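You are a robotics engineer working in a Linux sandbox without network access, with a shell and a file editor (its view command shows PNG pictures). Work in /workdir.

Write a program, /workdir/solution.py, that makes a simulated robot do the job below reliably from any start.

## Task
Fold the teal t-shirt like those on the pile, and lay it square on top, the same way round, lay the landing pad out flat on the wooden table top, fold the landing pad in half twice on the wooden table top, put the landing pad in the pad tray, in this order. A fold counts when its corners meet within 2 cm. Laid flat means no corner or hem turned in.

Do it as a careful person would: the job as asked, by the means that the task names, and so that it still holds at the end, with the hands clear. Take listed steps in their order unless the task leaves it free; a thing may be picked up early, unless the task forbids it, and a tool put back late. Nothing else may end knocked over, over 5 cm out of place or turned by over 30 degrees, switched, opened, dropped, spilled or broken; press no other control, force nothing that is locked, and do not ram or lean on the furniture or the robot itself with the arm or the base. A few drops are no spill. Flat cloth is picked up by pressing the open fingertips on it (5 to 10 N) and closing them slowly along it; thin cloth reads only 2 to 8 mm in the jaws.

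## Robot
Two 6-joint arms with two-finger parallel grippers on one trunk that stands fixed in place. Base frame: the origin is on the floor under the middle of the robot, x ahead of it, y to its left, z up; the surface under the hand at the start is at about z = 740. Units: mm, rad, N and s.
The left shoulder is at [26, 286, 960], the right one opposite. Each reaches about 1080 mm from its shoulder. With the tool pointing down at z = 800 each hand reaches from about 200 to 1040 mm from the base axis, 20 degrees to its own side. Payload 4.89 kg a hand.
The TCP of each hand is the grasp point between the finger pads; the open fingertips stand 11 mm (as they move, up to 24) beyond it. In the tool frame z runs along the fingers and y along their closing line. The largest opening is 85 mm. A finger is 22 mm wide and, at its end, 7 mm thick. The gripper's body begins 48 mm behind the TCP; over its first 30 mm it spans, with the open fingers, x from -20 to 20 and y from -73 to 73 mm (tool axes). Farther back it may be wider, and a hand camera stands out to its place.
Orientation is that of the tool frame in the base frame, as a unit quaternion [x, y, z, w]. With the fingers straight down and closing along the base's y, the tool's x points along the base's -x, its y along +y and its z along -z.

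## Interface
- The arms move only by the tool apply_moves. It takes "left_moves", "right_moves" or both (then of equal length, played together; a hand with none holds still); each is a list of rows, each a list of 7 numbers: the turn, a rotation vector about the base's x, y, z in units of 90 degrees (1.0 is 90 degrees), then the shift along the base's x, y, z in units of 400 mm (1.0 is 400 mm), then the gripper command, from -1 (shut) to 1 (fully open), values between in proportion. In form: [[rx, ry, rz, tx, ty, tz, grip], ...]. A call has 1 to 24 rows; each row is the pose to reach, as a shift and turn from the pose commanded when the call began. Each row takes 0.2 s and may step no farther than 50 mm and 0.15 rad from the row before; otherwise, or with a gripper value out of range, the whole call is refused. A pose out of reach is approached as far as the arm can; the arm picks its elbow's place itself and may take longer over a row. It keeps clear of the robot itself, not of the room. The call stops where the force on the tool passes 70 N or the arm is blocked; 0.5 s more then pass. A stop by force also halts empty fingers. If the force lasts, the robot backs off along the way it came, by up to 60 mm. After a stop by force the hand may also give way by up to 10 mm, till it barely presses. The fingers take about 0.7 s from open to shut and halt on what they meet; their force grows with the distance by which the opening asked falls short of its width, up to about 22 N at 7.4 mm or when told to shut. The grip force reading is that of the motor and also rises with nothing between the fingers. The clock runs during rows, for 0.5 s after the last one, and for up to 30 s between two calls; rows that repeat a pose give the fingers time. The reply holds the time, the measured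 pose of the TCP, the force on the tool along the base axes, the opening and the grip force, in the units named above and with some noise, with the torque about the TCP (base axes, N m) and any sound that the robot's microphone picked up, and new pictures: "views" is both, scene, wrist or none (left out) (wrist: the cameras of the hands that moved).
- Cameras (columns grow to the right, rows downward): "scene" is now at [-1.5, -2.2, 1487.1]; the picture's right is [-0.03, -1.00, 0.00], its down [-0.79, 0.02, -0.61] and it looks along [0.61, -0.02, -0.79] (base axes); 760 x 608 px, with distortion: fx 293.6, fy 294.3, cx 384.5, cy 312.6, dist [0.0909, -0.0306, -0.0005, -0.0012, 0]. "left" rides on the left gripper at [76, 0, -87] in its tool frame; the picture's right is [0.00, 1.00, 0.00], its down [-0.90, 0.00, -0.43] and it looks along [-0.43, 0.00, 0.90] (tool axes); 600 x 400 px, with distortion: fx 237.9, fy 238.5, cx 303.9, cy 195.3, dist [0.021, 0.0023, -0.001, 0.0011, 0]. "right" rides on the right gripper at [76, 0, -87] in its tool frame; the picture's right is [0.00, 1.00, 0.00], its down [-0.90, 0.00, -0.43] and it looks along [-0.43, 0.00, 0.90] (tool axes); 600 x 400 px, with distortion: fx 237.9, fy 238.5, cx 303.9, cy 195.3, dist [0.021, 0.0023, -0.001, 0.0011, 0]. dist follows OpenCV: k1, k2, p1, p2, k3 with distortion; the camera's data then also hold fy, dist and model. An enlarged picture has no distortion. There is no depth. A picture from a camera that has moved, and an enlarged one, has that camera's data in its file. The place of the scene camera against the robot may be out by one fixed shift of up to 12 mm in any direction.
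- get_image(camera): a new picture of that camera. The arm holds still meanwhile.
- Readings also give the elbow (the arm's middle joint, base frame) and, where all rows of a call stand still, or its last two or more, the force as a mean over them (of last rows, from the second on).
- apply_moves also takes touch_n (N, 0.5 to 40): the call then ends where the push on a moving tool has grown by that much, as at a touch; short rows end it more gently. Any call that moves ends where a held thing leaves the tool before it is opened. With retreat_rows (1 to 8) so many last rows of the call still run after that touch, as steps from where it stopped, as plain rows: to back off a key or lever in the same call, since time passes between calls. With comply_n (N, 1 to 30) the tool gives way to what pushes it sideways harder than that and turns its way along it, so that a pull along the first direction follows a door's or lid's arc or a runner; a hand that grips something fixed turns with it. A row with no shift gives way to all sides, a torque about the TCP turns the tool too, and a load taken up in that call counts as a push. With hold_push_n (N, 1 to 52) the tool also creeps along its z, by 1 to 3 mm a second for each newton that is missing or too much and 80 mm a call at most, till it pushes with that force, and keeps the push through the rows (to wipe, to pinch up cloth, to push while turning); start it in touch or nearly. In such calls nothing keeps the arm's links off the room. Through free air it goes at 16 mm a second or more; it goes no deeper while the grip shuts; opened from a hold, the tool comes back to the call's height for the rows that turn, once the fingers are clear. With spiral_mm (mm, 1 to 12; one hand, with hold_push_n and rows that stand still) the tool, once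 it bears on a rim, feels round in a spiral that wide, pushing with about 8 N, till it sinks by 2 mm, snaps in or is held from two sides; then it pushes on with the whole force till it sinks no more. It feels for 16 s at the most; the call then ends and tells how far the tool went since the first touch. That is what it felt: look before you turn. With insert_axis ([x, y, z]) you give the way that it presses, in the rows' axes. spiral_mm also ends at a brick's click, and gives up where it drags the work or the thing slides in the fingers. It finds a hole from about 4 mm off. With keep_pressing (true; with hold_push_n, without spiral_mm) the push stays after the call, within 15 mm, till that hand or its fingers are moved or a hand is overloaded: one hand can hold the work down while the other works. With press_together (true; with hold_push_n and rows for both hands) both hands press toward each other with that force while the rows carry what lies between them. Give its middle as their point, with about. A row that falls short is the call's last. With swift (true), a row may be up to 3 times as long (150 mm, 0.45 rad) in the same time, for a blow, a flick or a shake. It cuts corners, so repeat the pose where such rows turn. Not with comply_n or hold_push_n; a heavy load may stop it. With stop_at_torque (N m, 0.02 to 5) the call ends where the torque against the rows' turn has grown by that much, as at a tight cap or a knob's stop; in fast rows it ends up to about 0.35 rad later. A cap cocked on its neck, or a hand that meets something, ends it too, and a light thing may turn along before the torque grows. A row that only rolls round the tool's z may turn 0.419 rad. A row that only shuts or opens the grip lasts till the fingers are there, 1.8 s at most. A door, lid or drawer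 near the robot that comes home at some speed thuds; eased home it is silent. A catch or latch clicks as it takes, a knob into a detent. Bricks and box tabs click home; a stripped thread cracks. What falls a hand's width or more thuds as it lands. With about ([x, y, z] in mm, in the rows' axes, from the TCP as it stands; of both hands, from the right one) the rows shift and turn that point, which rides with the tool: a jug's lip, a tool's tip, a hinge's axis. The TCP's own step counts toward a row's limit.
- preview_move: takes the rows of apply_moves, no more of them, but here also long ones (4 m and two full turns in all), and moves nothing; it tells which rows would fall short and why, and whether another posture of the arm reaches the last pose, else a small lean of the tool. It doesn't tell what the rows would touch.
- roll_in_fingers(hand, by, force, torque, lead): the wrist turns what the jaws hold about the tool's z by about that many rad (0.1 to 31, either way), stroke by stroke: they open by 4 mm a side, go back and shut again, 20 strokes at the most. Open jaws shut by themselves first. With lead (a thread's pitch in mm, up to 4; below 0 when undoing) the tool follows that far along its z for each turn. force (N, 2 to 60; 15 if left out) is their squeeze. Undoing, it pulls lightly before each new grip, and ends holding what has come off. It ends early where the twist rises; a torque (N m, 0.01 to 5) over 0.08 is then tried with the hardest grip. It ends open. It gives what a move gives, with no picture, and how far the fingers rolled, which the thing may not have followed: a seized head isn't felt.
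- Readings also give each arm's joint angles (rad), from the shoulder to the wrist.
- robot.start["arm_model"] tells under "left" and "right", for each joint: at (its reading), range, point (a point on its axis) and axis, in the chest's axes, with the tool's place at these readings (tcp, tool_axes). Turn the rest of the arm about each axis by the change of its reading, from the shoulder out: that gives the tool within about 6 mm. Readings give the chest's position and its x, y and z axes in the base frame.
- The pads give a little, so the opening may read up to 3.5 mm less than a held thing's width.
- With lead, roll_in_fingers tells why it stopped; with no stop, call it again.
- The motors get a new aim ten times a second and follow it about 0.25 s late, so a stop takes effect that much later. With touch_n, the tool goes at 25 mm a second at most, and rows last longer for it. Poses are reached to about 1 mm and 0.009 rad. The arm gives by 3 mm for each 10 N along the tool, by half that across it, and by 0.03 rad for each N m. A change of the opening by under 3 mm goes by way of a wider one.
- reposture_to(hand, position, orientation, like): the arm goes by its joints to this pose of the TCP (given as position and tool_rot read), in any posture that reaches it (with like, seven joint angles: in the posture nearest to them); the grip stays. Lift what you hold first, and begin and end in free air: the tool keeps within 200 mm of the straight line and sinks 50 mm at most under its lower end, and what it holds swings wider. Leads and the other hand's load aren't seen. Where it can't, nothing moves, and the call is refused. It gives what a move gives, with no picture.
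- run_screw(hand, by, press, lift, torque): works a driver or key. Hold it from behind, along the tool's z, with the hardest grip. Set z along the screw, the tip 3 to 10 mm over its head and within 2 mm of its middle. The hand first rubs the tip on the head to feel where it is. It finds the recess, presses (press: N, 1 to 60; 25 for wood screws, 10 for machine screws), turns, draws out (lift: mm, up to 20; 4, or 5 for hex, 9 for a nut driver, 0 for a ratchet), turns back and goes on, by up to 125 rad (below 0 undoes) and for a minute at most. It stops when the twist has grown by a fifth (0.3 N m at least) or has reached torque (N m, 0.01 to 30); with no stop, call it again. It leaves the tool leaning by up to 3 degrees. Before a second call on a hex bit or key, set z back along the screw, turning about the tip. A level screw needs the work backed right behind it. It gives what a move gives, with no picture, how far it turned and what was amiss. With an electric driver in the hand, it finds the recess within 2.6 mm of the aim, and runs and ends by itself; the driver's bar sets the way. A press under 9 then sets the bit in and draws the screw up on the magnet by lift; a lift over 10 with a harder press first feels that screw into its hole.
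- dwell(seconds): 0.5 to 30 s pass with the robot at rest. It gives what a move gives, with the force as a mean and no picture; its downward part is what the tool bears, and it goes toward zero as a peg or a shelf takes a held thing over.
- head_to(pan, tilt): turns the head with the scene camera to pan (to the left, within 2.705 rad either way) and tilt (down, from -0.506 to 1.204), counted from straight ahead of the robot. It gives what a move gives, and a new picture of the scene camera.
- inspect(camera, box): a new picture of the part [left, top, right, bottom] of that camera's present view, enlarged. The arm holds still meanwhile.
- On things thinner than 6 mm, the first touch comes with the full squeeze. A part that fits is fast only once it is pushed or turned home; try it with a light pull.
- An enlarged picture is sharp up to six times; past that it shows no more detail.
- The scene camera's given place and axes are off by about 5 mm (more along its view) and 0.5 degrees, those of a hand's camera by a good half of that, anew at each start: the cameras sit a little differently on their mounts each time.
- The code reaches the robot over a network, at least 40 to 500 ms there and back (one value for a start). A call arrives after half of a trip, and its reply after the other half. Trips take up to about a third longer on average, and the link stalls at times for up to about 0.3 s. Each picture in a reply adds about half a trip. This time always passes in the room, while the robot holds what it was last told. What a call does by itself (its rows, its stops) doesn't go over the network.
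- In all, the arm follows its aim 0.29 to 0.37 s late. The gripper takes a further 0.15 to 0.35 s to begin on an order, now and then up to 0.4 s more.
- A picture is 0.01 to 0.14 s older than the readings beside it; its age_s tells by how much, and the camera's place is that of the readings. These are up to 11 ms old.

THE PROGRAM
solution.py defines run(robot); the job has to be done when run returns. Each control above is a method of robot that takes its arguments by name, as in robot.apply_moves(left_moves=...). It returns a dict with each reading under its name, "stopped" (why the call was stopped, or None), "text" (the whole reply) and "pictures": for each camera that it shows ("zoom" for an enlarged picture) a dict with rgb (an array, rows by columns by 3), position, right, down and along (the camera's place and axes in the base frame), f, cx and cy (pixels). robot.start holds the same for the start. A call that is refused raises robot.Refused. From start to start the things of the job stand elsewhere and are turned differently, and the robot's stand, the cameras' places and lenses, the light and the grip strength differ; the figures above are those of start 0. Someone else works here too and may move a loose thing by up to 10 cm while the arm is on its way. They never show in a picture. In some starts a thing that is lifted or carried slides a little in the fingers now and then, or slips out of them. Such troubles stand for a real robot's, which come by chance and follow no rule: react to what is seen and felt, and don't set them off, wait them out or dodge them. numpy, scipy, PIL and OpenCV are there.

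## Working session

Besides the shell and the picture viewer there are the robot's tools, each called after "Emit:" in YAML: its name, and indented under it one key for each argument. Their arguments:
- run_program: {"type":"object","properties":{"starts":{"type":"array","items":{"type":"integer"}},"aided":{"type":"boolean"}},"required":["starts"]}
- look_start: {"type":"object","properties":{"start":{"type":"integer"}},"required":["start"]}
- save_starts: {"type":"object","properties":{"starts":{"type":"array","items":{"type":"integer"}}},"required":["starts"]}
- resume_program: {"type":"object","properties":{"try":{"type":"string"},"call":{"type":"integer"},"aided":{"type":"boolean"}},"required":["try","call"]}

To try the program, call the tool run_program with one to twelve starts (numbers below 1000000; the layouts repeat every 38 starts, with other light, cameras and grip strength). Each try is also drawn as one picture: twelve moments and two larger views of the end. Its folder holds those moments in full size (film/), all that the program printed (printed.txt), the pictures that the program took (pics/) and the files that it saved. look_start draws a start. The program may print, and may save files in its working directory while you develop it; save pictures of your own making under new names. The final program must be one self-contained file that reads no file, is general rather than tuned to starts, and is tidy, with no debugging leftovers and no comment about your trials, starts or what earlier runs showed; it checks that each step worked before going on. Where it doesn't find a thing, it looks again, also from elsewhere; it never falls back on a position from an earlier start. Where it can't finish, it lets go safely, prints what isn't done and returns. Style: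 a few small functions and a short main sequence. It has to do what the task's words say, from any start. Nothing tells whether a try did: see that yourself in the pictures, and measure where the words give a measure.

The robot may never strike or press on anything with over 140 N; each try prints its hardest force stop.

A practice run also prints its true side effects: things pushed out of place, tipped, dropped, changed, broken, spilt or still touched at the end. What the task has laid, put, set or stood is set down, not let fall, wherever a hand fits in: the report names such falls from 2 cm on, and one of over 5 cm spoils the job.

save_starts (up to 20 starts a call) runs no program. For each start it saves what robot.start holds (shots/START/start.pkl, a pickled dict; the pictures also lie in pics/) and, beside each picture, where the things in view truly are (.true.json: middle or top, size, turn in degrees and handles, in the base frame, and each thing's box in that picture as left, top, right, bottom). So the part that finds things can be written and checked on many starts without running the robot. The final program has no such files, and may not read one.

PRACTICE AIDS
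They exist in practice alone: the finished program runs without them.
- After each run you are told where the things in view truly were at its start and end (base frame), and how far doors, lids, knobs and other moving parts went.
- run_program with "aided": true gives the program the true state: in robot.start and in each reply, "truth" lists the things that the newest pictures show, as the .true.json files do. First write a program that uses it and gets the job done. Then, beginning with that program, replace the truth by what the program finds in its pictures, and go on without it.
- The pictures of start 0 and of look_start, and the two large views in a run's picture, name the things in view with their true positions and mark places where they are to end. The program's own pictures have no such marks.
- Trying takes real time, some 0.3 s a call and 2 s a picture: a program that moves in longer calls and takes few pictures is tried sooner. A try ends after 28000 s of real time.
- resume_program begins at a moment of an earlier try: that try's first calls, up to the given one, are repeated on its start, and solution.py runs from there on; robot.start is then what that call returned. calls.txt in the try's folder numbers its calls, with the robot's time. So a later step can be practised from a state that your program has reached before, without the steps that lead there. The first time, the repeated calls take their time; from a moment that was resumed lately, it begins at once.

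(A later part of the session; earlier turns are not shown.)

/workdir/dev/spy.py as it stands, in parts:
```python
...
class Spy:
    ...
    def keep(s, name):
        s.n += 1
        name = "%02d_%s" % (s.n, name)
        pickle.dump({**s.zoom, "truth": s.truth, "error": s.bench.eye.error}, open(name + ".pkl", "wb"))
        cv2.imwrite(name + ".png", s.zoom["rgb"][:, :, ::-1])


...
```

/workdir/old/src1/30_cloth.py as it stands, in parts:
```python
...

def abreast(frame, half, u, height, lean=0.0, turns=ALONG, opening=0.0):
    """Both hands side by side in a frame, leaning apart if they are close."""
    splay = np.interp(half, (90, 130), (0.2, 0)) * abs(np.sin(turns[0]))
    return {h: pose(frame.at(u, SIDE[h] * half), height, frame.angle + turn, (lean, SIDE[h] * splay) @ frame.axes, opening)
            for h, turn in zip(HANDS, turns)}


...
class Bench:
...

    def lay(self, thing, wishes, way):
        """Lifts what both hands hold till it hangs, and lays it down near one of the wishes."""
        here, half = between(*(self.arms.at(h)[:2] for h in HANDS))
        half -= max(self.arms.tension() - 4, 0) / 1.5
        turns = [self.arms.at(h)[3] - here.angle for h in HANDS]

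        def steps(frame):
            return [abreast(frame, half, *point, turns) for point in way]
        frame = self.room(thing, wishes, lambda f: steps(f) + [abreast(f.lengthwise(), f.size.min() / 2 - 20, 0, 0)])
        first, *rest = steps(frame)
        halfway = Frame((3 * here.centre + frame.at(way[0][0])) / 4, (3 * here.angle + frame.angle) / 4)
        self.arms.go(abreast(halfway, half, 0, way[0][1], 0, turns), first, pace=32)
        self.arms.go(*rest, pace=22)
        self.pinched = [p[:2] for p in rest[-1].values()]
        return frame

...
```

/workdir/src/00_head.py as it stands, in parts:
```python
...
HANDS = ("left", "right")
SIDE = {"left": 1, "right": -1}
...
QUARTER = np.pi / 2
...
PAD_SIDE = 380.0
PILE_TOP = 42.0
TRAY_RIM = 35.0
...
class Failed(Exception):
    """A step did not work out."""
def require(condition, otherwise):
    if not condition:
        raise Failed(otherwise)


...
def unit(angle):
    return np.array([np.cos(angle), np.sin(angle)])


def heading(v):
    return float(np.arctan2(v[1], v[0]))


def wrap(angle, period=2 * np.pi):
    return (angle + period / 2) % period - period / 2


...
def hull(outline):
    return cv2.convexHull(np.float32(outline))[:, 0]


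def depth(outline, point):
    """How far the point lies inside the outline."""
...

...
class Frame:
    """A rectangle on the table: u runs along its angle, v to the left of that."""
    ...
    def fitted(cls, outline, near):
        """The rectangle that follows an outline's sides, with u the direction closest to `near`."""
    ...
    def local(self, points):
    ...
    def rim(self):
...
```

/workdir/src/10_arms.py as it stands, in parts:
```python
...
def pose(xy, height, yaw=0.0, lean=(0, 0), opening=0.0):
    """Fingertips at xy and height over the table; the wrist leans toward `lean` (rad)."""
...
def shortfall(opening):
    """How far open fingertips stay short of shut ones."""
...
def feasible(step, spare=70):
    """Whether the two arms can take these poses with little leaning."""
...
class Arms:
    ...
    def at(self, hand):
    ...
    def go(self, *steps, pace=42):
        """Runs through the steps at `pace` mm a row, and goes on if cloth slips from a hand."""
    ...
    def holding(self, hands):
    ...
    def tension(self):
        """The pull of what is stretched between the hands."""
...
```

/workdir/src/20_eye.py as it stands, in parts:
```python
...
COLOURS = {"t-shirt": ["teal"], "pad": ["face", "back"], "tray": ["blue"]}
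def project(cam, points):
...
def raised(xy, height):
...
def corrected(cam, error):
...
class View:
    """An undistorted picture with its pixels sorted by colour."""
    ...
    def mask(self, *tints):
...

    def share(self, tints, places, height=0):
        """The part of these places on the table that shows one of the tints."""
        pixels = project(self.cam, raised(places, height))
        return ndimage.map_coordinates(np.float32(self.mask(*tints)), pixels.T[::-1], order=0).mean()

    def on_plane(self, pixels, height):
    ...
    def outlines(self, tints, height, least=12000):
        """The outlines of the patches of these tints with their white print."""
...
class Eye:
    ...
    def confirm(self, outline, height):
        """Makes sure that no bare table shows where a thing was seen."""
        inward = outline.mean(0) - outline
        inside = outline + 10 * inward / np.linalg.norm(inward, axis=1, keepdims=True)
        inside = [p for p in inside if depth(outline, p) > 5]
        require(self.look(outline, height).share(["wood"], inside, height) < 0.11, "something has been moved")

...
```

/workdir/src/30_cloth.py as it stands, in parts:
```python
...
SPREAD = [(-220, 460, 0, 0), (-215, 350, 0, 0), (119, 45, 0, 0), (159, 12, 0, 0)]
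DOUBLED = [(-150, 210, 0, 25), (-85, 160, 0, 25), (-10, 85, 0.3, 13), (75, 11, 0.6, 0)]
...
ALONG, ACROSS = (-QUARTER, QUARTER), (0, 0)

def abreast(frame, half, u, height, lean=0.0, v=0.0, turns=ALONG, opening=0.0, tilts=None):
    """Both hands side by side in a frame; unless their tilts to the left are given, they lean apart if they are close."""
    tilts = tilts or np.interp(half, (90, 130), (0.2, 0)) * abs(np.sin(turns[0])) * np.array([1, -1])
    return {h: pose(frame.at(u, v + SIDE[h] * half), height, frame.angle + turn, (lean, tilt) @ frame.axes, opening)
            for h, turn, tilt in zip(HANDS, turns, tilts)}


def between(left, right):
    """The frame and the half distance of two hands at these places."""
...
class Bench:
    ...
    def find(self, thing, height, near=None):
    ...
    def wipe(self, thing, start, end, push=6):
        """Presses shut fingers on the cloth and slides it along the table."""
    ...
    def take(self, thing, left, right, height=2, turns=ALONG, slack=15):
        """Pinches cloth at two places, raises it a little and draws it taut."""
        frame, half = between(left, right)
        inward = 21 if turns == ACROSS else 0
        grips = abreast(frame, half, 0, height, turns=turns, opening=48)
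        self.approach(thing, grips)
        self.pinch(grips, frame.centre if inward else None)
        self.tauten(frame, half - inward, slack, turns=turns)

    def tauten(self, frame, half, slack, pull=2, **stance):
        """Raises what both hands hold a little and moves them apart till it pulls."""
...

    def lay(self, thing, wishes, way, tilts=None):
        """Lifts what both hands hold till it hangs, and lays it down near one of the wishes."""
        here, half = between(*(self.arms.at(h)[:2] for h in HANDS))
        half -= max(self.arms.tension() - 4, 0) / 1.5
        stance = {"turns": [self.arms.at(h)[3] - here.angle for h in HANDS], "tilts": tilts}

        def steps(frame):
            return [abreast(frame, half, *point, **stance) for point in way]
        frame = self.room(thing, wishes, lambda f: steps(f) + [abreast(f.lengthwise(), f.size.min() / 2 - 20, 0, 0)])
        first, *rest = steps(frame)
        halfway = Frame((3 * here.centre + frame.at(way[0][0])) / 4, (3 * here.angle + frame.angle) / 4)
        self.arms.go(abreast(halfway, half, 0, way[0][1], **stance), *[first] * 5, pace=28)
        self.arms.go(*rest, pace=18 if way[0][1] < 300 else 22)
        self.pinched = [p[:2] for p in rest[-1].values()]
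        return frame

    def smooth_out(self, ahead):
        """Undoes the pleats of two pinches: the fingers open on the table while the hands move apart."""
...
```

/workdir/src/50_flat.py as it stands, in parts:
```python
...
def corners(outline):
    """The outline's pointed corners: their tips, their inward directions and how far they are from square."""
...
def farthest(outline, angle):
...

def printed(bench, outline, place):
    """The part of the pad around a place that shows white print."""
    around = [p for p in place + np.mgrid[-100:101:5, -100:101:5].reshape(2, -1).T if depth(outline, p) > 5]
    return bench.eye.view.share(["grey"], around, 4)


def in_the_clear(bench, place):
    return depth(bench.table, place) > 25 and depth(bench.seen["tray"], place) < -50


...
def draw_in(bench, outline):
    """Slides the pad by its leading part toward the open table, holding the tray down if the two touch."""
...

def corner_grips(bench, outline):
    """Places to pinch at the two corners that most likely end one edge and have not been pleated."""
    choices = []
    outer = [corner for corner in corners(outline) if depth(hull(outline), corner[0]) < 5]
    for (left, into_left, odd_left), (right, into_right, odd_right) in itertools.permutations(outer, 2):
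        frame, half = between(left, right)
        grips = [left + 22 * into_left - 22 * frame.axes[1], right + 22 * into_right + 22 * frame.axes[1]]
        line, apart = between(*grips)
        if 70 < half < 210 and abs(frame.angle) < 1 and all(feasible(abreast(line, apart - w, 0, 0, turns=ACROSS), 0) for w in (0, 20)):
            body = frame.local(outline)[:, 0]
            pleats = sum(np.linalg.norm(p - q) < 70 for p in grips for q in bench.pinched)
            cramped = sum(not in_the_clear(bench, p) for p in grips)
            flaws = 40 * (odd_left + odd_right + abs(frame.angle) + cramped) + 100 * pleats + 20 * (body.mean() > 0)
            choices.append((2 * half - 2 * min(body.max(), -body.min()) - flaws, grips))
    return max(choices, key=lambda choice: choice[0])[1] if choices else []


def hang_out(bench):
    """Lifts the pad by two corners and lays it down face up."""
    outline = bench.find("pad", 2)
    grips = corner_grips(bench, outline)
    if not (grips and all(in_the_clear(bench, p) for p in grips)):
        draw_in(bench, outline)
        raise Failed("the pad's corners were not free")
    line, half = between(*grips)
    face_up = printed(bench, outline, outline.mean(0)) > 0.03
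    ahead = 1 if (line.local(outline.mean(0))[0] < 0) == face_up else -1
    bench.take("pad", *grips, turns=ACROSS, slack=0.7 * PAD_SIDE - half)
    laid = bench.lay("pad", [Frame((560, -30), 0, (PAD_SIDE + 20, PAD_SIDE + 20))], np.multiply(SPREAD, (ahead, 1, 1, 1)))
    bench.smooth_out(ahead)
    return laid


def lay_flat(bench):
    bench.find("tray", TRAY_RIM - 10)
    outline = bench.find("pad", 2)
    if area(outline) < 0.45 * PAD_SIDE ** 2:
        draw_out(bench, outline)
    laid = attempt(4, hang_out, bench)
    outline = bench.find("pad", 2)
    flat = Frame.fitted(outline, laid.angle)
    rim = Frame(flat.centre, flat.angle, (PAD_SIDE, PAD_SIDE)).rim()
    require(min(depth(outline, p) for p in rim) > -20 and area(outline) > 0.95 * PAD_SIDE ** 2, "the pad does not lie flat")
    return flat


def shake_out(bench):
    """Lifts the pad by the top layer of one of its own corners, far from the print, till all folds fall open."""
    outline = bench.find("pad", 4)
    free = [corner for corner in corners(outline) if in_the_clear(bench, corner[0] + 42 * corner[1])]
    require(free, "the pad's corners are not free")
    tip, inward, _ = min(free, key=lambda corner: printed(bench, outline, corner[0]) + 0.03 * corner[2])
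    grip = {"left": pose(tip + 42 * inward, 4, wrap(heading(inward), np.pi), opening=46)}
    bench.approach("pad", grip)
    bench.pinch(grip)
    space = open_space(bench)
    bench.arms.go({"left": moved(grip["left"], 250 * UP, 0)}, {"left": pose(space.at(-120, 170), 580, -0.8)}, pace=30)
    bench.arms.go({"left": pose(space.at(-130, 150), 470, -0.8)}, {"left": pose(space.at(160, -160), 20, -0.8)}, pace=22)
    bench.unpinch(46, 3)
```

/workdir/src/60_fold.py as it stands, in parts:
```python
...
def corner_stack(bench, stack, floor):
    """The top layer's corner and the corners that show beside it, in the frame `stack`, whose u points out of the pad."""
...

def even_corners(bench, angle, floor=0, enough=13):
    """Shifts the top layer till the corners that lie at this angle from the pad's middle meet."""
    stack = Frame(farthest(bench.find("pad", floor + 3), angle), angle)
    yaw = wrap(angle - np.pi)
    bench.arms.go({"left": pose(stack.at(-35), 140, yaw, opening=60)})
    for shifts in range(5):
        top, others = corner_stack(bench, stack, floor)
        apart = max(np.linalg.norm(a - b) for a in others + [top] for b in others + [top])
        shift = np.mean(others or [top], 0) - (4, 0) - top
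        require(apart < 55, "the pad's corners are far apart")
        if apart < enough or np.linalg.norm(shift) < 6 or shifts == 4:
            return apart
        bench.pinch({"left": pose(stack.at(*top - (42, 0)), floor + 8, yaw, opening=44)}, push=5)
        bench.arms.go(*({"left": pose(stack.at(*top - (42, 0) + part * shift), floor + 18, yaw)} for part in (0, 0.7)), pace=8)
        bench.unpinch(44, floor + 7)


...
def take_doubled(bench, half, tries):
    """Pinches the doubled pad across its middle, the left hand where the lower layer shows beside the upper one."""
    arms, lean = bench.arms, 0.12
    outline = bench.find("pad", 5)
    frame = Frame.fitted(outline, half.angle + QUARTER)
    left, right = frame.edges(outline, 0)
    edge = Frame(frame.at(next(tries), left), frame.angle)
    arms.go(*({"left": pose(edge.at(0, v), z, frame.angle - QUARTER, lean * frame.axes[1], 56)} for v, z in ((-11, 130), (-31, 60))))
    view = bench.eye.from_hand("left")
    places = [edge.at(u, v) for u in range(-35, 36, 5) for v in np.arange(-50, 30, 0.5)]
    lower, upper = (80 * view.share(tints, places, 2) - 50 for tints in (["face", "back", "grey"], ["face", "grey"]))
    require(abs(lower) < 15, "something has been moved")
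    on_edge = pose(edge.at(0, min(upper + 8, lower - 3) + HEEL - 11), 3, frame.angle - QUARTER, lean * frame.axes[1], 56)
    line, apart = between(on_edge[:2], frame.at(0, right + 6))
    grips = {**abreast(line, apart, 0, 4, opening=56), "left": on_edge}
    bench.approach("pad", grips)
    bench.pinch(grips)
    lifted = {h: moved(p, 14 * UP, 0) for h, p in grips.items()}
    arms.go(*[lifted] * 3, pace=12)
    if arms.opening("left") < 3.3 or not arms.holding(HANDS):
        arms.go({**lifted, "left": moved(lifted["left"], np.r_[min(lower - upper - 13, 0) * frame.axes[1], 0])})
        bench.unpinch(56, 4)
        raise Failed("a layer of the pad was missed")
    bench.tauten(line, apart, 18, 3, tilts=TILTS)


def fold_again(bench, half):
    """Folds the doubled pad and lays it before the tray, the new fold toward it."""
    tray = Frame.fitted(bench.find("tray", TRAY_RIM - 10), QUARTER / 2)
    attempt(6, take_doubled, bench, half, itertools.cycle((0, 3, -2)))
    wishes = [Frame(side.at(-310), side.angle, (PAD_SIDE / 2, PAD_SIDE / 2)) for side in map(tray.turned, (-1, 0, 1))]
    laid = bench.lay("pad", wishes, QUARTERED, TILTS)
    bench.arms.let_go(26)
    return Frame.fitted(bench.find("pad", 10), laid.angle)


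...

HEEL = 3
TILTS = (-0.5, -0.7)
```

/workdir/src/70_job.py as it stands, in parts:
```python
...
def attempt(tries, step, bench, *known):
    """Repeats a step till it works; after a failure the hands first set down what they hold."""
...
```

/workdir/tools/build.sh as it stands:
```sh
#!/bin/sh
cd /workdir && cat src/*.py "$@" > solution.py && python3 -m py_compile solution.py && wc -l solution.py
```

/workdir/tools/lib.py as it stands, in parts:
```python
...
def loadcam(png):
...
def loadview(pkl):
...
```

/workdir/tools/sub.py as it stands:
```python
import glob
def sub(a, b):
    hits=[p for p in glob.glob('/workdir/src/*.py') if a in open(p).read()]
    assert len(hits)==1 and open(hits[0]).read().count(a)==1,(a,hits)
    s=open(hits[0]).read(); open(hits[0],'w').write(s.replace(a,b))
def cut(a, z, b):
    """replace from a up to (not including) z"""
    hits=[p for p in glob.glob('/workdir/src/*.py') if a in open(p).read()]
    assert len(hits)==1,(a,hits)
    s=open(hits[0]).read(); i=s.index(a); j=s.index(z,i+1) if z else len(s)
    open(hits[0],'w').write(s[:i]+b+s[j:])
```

View /workdir/my/m.png

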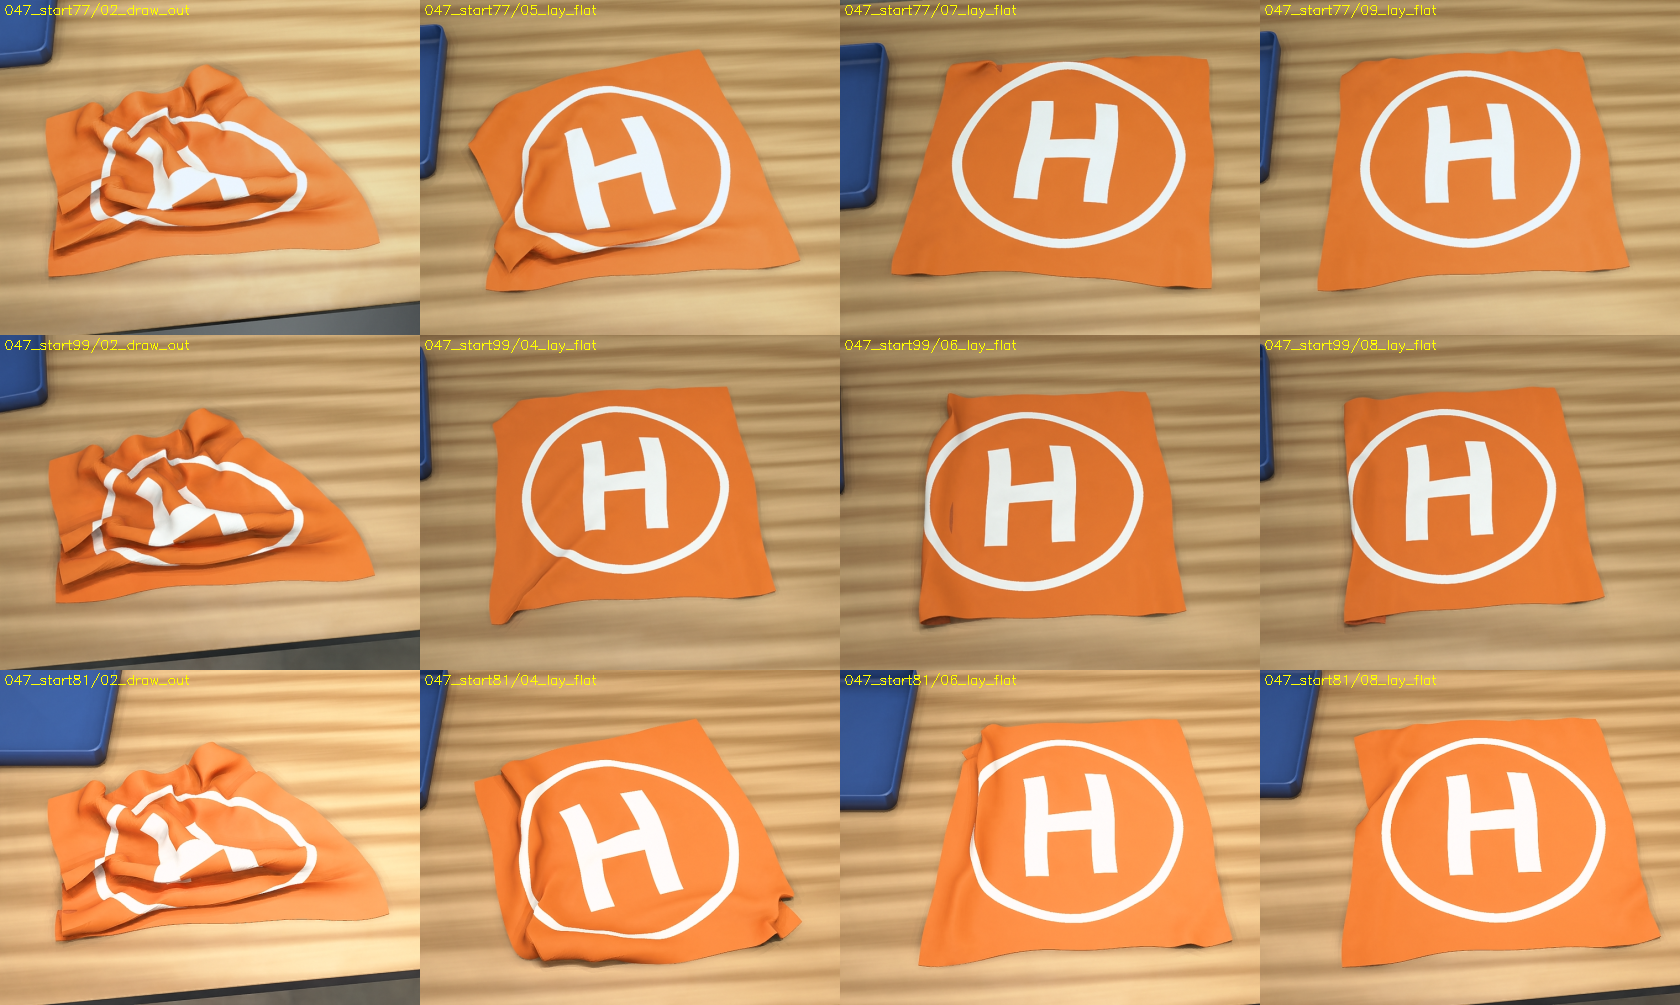

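```bash
cd /workdir && python3 - <<'E'
exec(open('tools/sub.py').read())
sub('''    def share(self, tints, places, height=0):
        """The part of these places on the table that shows one of the tints."""
        pixels = project(self.cam, raised(places, height))
        return ndimage.map_coordinates(np.float32(self.mask(*tints)), pixels.T[::-1], order=0).mean()
''','''    def shows(self, tints, places, height=0):
        """Which of these places on the table show one of the tints."""
        pixels = project(self.cam, raised(places, height))
        return ndimage.map_coordinates(np.uint8(self.mask(*tints)), pixels.T[::-1], order=0) > 0
''')
sub('''.share(["wood"], inside, height) < 0.11''','''.shows(["wood"], inside, height).mean() < 0.11''')
sub('''80 * view.share(tints, places, 2) - 50''','''80 * view.shows(tints, places, 2).mean() - 50''')
# tilts out
sub('''turns=ALONG, opening=0.0, tilts=None):
    """Both hands side by side in a frame; unless their tilts to the left are given, they lean apart if they are close."""
    tilts = tilts or np.interp(half, (90, 130), (0.2, 0)) * abs(np.sin(turns[0])) * np.array([1, -1])
    return {h: pose(frame.at(u, v + SIDE[h] * half), height, frame.angle + turn, (lean, tilt) @ frame.axes, opening)
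            for h, turn, tilt in zip(HANDS, turns, tilts)}
''','''turns=ALONG, opening=0.0):
    """Both hands side by side in a frame; they lean apart if they are close."""
    tilt = np.interp(half, (90, 130), (0.2, 0)) * abs(np.sin(turns[0]))
    return {h: pose(frame.at(u, v + SIDE[h] * half), height, frame.angle + turn, (lean, SIDE[h] * tilt) @ frame.axes, opening)
            for h, turn in zip(HANDS, turns)}
''')
sub('def lay(self, thing, wishes, way, tilts=None):','def lay(self, thing, wishes, way):')
sub('''stance = {"turns": [self.arms.at(h)[3] - here.angle for h in HANDS], "tilts": tilts}''','''turns = [self.arms.at(h)[3] - here.angle for h in HANDS]''')
sub('abreast(frame, half, *point, **stance)','abreast(frame, half, *point, turns)')
sub('abreast(halfway, half, 0, way[0][1], **stance)','abreast(halfway, half, 0, way[0][1], turns=turns)')
cut('        self.tauten(frame, half - inward','    def lay(','''        for half in half - inward + np.arange(0, slack + 1, 3 if slack < 20 else 6):
            self.arms.go(*[abreast(frame, half, 0, 60, turns=turns)] * 4)
            require(self.arms.holding(HANDS), "the cloth slipped out")
            if self.arms.tension() > 2:
                break

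''')
sub('    bench.tauten(line, apart, 18, 3, tilts=TILTS)\n','    arms.go(abreast(line, apart, 0, 60))\n')
sub('QUARTERED, TILTS)','QUARTERED)')
sub('min(upper + 8, lower - 3) + HEEL - 11)','min(upper, lower - 11))')
sub('''HEEL = 3
TILTS = (-0.5, -0.7)


''','')
cut('def printed(','def in_the_clear','''def white_print(bench, outline):
    """The places on the pad that show its print."""
    places = outline.mean(0) + np.mgrid[-300:301:6, -300:301:6].reshape(2, -1).T
    return np.reshape([p for p in places[bench.eye.view.shows(["grey"], places, 4)] if depth(outline, p) > 3], (-1, 2))


def own_corners(bench, outline):
    """The outline's corners, each with a doubt that it is one of the pad's own, which are square and far from the print."""
    white = white_print(bench, outline)
    return [(tip, inward, 40 * odd + BARE_CORNER - np.linalg.norm(white - tip, axis=1).min(initial=BARE_CORNER))
            for tip, inward, odd in corners(outline) if depth(hull(outline), tip) < 5]


''')
sub('PILE_TOP = 42.0','BARE_CORNER = 108.0         # from a corner of the pad to its print\nPILE_TOP = 42.0')
cut('def corner_grips(','def lay_flat','''def corner_grips(bench, outline):
    """Places to pinch at the two corners that most likely end one edge."""
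    choices = []
    for (left, right), inset in itertools.product(itertools.permutations(own_corners(bench, outline), 2), (22, 57)):
        edge, half = between(left[0], right[0])
        grips = [left[0] + 22 * left[1] - inset * edge.axes[1], right[0] + 22 * right[1] + 22 * edge.axes[1]]
        line, apart = between(*grips)
        body = edge.local(outline)[:, 0]
        if (90 < half < 210 and abs(edge.angle) < (0.8 if body.mean() > 0 else 1.9)
                and all(feasible(abreast(line, apart - w, 0, 0, turns=ACROSS), 0) for w in (0, 20))):
            pleats = sum(np.linalg.norm(p - q) < 70 for p in grips for q in bench.pinched)
            cramped = sum(not in_the_clear(bench, p) for p in grips)
            awkward = inset + 50 * cramped + 10 * (pleats + abs(edge.angle) + 2 * (body.mean() > 0))
            choices.append((left[2] + right[2] + awkward + min(body.max(), -body.min()) - half, grips))
    return min(choices, key=lambda choice: choice[0])[1] if choices else []


def hang_out(bench):
    """Lifts the pad by two corners and lays it down face up."""
    outline = bench.find("pad", 2)
    grips = corner_grips(bench, outline)
    if not (grips and all(in_the_clear(bench, p) for p in grips)):
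        draw_in(bench, outline)
        raise Failed("the pad's corners were not free")
    line, half = between(*grips)
    face_up = len(white_print(bench, outline)) > 80
    ahead = 1 if (line.local(outline.mean(0))[0] < 0) == face_up else -1
    bench.take("pad", *grips, turns=ACROSS, slack=0.7 * PAD_SIDE - half)
    wish = Frame((560, -30), 1.3 * round(line.angle / QUARTER) * (ahead > 0), (PAD_SIDE + 20, PAD_SIDE + 20))
    bench.lay("pad", [wish], np.multiply(SPREAD, (ahead, 1, 1, 1)))
    bench.smooth_out(ahead)


''')
sub('''    laid = attempt(4, hang_out, bench)
    outline = bench.find("pad", 2)
    flat = Frame.fitted(outline, laid.angle)''','''    attempt(4, hang_out, bench)
    outline = bench.find("pad", 2)
    flat = Frame.fitted(outline, 0)''')
sub('for corner in corners(outline) if in_the_clear(bench, corner[0] + 42','for corner in own_corners(bench, outline) if in_the_clear(bench, corner[0] + 42')
sub('printed(bench, outline, corner[0]) + 0.03 * corner[2])','corner[2])')
E
tail -c 300 src/60_fold.py; cat tools/lib.py | head -40
```

```text
, opening=52)}
    bench.approach("pad", grip)
    bench.pinch(grip, pack.centre)
    bench.tow("left", pack, Frame(tray.at(0, -10), tray.angle), "tray", INTO_TRAY)
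    require((np.abs(tray.local(bench.find("pad", 14))) < tray.size / 2 - 5).all(), "the pad is not inside the tray")
    return tray


import glob,pickle,json,sys,time
for _f in sorted(glob.glob('/workdir/src/*.py')): exec(open(_f).read())
np.set_printoptions(suppress=True,precision=1,linewidth=200)
def loadcam(png):
    c=json.load(open(png[:-4]+'.json')); c={k:(np.array(v) if isinstance(v,list) else v) for k,v in c.items()}
    c['rgb']=cv2.imread(png)[:,:,::-1]; return c

def loadview(pkl):
    z=pickle.load(open(pkl,'rb')); hand=z['position'][2]<1400
    return View(corrected(z,z['error']*(not hand))), z['truth']
```

```bash
cd /workdir && cat > tools/grips.py <<'E'
exec(open('/workdir/tools/lib.py').read())
class O: pass
for f in sys.argv[1:]:
    v,t=loadview(f); b=O(); b.eye=O(); b.eye.view=v; b.pinched=[]
    T=np.array(t['wooden table top']['top'][:2]); b.table=Frame(T,0,(730,1580)).rim(); tr=t['pad tray']
    b.seen={'tray':Frame(tr.get('top',tr.get('centre'))[:2],np.radians(tr['yaw']),(275,275)).rim()}
    o=v.outlines(COLOURS['pad'],2)[0]; C=np.array(t['landing pad']['own_corners'])[:,:2]
    name=lambda p:'c%d+%d'%(np.argmin(np.linalg.norm(C-p,axis=1)),np.linalg.norm(C-p,axis=1).min())
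    print(f[5:-4],len(white_print(b,o)),' '.join('%s:%d'%(name(c[0]),c[2]) for c in own_corners(b,o)),'->',[name(g) for g in corner_grips(b,o)])
E
python3 tools/grips.py runs/047_start{77,81,99}/*{draw_out,lay_flat}.pkl runs/047_start{76,78,107}/*lay_flat.pkl
```

```text
047_start77/02_draw_out 265 c2+29:42 c3+62:73 c3+3:33 c0+0:34 c1+2:8 -> ['c0+40', 'c1+43']
047_start77/05_lay_flat 537 c3+49:58 c0+3:23 c1+2:5 c2+4:5 -> ['c2+45', 'c1+41']
047_start77/07_lay_flat 643 c3+35:35 c0+2:4 c1+0:3 c2+3:11 -> ['c0+40', 'c1+40']
047_start77/09_lay_flat 618 c3+23:43 c3+21:41 c0+2:4 c1+4:4 c2+4:15 -> ['c0+41', 'c1+43']
047_start77/11_lay_flat 627 c3+39:11 c0+1:3 c1+3:2 c2+4:13 -> ['c0+41', 'c1+42']
047_start81/02_draw_out 277 c2+33:36 c3+63:56 c3+3:32 c0+2:44 c1+57:73 c1+4:12 c2+150:102 -> ['c0+41', 'c1+44']
047_start81/04_lay_flat 553 c3+57:73 c3+3:38 c0+30:84 c1+3:27 c1+41:65 c2+2:4 -> ['c2+43', 'c1+37']
047_start81/06_lay_flat 578 c3+62:42 c3+2:79 c0+2:3 c1+1:8 c2+4:11 -> ['c0+42', 'c1+42']
047_start81/08_lay_flat 619 c3+1:13 c0+2:4 c1+1:6 c2+4:15 -> ['c0+41', 'c1+42']
047_start81/10_lay_flat 615 c3+3:9 c0+1:4 c1+2:7 c2+2:12 -> ['c0+40', 'c3+42']
047_start99/02_draw_out 259 c2+33:37 c3+61:61 c3+4:33 c0+2:38 c1+3:7 -> ['c0+41', 'c1+43']
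047_start99/04_lay_flat 592 c3+38:40 c0+5:6 c1+2:7 c2+3:6 -> ['c2+44', 'c1+39']
047_start99/06_lay_flat 593 c3+72:36 c0+17:36 c1+4:5 c2+4:11 -> ['c2+44', 'c1+40']
047_start99/08_lay_flat 579 c3+28:33 c0+46:27 c1+3:6 c2+3:12 -> ['c2+43', 'c1+39']
047_start99/10_lay_flat 602 c3+34:22 c0+36:23 c1+4:3 c2+3:12 -> ['c2+44', 'c1+39']
047_start76/03_lay_flat 589 c3+6:5 c0+8:3 c1+3:6 c2+2:14 -> ['c0+46', 'c3+45']
047_start78/03_lay_flat 627 c3+5:10 c0+2:3 c1+2:5 c2+2:10 -> ['c0+41', 'c1+41']
047_start107/05_lay_flat 615 c3+3:0 c0+2:5 c1+4:3 c2+3:10 -> ['c0+40', 'c3+43']
```

```bash
cd /workdir && ls runs/047_start99/pics | head -50 | tr '\n' ' '; grep -n "BEGIN" runs/047_start99/log.txt | head -4; sed -n 30,45p runs/047_start99/calls.txt | cut -c1-120
```

```text
000_left.json 000_left.png 000_right.json 000_right.png 000_scene.json 000_scene.png 001_scene.json 001_scene.png 003_zoom.json 003_zoom.png 004_zoom.json 004_zoom.png 007_zoom.json 007_zoom.png 008_zoom.json 008_zoom.png 010_zoom.json 010_zoom.png 011_zoom.json 011_zoom.png 015_zoom.json 015_zoom.png 016_zoom.json 016_zoom.png 017_zoom.json 017_zoom.png 018_zoom.json 018_zoom.png 019_zoom.json 019_zoom.png 020_zoom.json 020_zoom.png 021_zoom.json 021_zoom.png 024_zoom.json 024_zoom.png 026_zoom.json 026_zoom.png 029_zoom.json 029_zoom.png 030_zoom.json 030_zoom.png 038_zoom.json 038_zoom.png 039_zoom.json 039_zoom.png 040_zoom.json 040_zoom.png 042_zoom.json 042_zoom.png 3:BEGIN survey #0
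17:BEGIN lay_flat #28
19:BEGIN draw_out #33
29:BEGIN hang_out #41
30 53.4 s inspect
31 54.1 s inspect
32 54.8 s inspect
33 55.5 s inspect
34 62.0 s apply_moves
35 62.4 s inspect
36 64.4 s apply_moves
37 68.6 s apply_moves
38 70.1 s apply_moves
39 74.6 s apply_moves
40 75.0 s inspect
41 75.6 s inspect
42 76.4 s inspect
43 77.2 s inspect
44 82.1 s apply_moves
45 82.6 s inspect
```

```bash
cd /workdir && python3 - <<'E'
exec(open('/workdir/tools/lib.py').read())
ims=[]
for k in (99,81,77):
  z=pickle.load(open(f'runs/047_start{k}/01_survey.pkl','rb'))
  c=loadcam(f'runs/047_start{k}/pics/019_zoom.png'); c['f']=c.get('f',c.get('fx'))
  v=View(corrected(c,z['error'])); o=v.outlines(COLOURS['pad'],2)[0]
  im=c['rgb'][:,:,::-1].copy()
  for p in project(v.cam,np.array(z['truth']['landing pad']['own_corners'])): cv2.circle(im,tuple(p.astype(int).tolist()),5,(255,0,0),2)
  for a,d in ((1.5,20),(2.5,20),(.5,20),(-.5,55)):
    p=project(v.cam,raised(farthest(o,a*QUARTER)-d*unit(a*QUARTER),2))[0]; cv2.circle(im,tuple(p.astype(int).tolist()),5,(0,255,0),2)
    print(k,a,farthest(o,a*QUARTER)-z['truth']['wooden table top']['top'][:2])
  ims.append(cv2.resize(im,(540,480)))
cv2.imwrite('my/m.png',np.hstack(ims))
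E
```

```text
99 1.5 [-305.6  485.9]
99 2.5 [-312.7  272.2]
99 0.5 [-101.1  467.1]
99 -0.5 [-68.9 275.2]
81 1.5 [-307.1  482.8]
81 2.5 [-309.4  276.2]
81 0.5 [-104.   466.8]
81 -0.5 [-71.2 275.9]
77 1.5 [-305.9  486.4]
77 2.5 [-311.1  276.5]
77 0.5 [-99.4 464.5]
77 -0.5 [-72.7 276.9]
```

View /workdir/my/m.png

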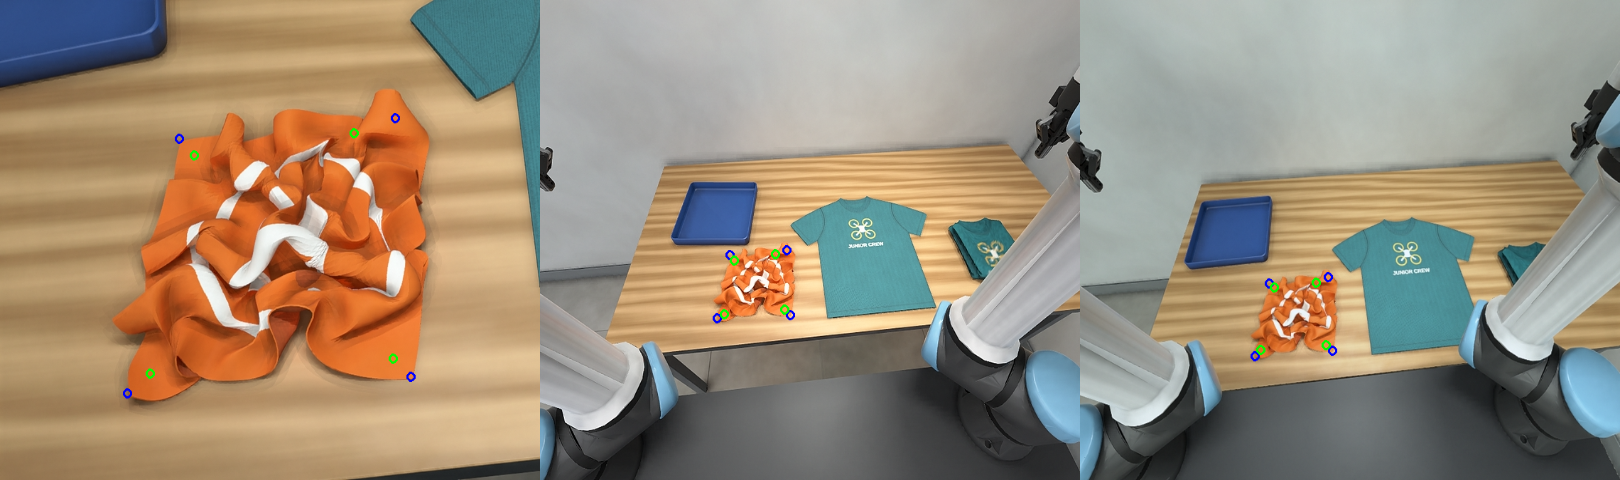

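```bash
cd /workdir && python3 - <<'E'
exec(open('tools/sub.py').read())
sub('''def even_corners(''','''def comb(bench, stack, tips):
    """Holds the pack's closed corner down and strokes the open ones together between two fingers."""
    right, left = min(tips, key=lambda tip: tip[1]), max(tips, key=lambda tip: tip[1])
    tip, gap = Frame(stack.at(*(left + right) / 2), stack.angle), left[1] - right[1]
    bench.wipe("pad", *({"left": pose(tip.at(u), 8 - shortfall(opening), wrap(tip.angle - np.pi), opening=opening),
                         "right": pose(tip.at(-205), 10, wrap(tip.angle - QUARTER))}
                        for u, opening in ((-26 - gap / 2, 74), (-20 + gap / 2, 67 - RATE * gap))), CPUSH)


RATE, CPUSH = 1.2, 4


def even_corners(''')
E
cat > dev/x.py <<'E'

STARTS = [77, 81, 87, 90, 91, 99, 103, 107, 76, 78, 79, 80]
VAR = STARTS.index(K) if K in STARTS else 0; BUDGET = 420
RATE, CPUSH = [(1.2, 4), (1.8, 4), (1.2, 8)][VAR % 3]
QUARTERED = np.multiply(DOUBLED, (1, 1, 0.9, 0))
_draw_out = draw_out
def diag(bench, outline):
    left, right = farthest(outline, 1.5 * QUARTER) - 20 * unit(1.5 * QUARTER), farthest(outline, -0.3 * QUARTER) - 38 * unit(-0.2 * QUARTER)
    way = unit(heading(right - left))
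    bench.wipe("pad", {"left": pose(left, 3), "right": pose(right, 5)}, {"left": pose(left, 3), "right": pose(left + 470 * way, 5)}, 5)
    bench.find("pad", 2); bench.arms.robot.keep("diag")
def draw_out(bench, outline):
    if VAR % 2 == 0 and VAR < 6: diag(bench, outline)
    _draw_out(bench, bench.seen["pad"])
    if VAR % 2 == 1: diag(bench, bench.seen["pad"])
def looked(bench, angle, floor):
    stack = Frame(farthest(bench.find("pad", floor + 3), angle), angle)
    bench.arms.go({"left": pose(stack.at(-35), 140, wrap(angle - np.pi), opening=60)})
    top, others = corner_stack(bench, stack, floor)
    return stack, others + [top]
def trial(bench):
    pack = attempt(1, fold_pad, bench, iter([True]))
    stack, tips = looked(bench, pack.angle + 1.5 * QUARTER, 0)
    for _ in range(2):
        comb(bench, stack, tips)
        top, others = corner_stack(bench, stack, 0); tips = others + [top]
    tray = attempt(1, put_in_tray, bench, pack)
    looked(bench, tray.angle + 1.5 * QUARTER, 4)
def even_corners(*a): return 0
E
tools/build.sh dev/spy.py dev/padonly.py dev/x.py
```

```text
1091 solution.py
```

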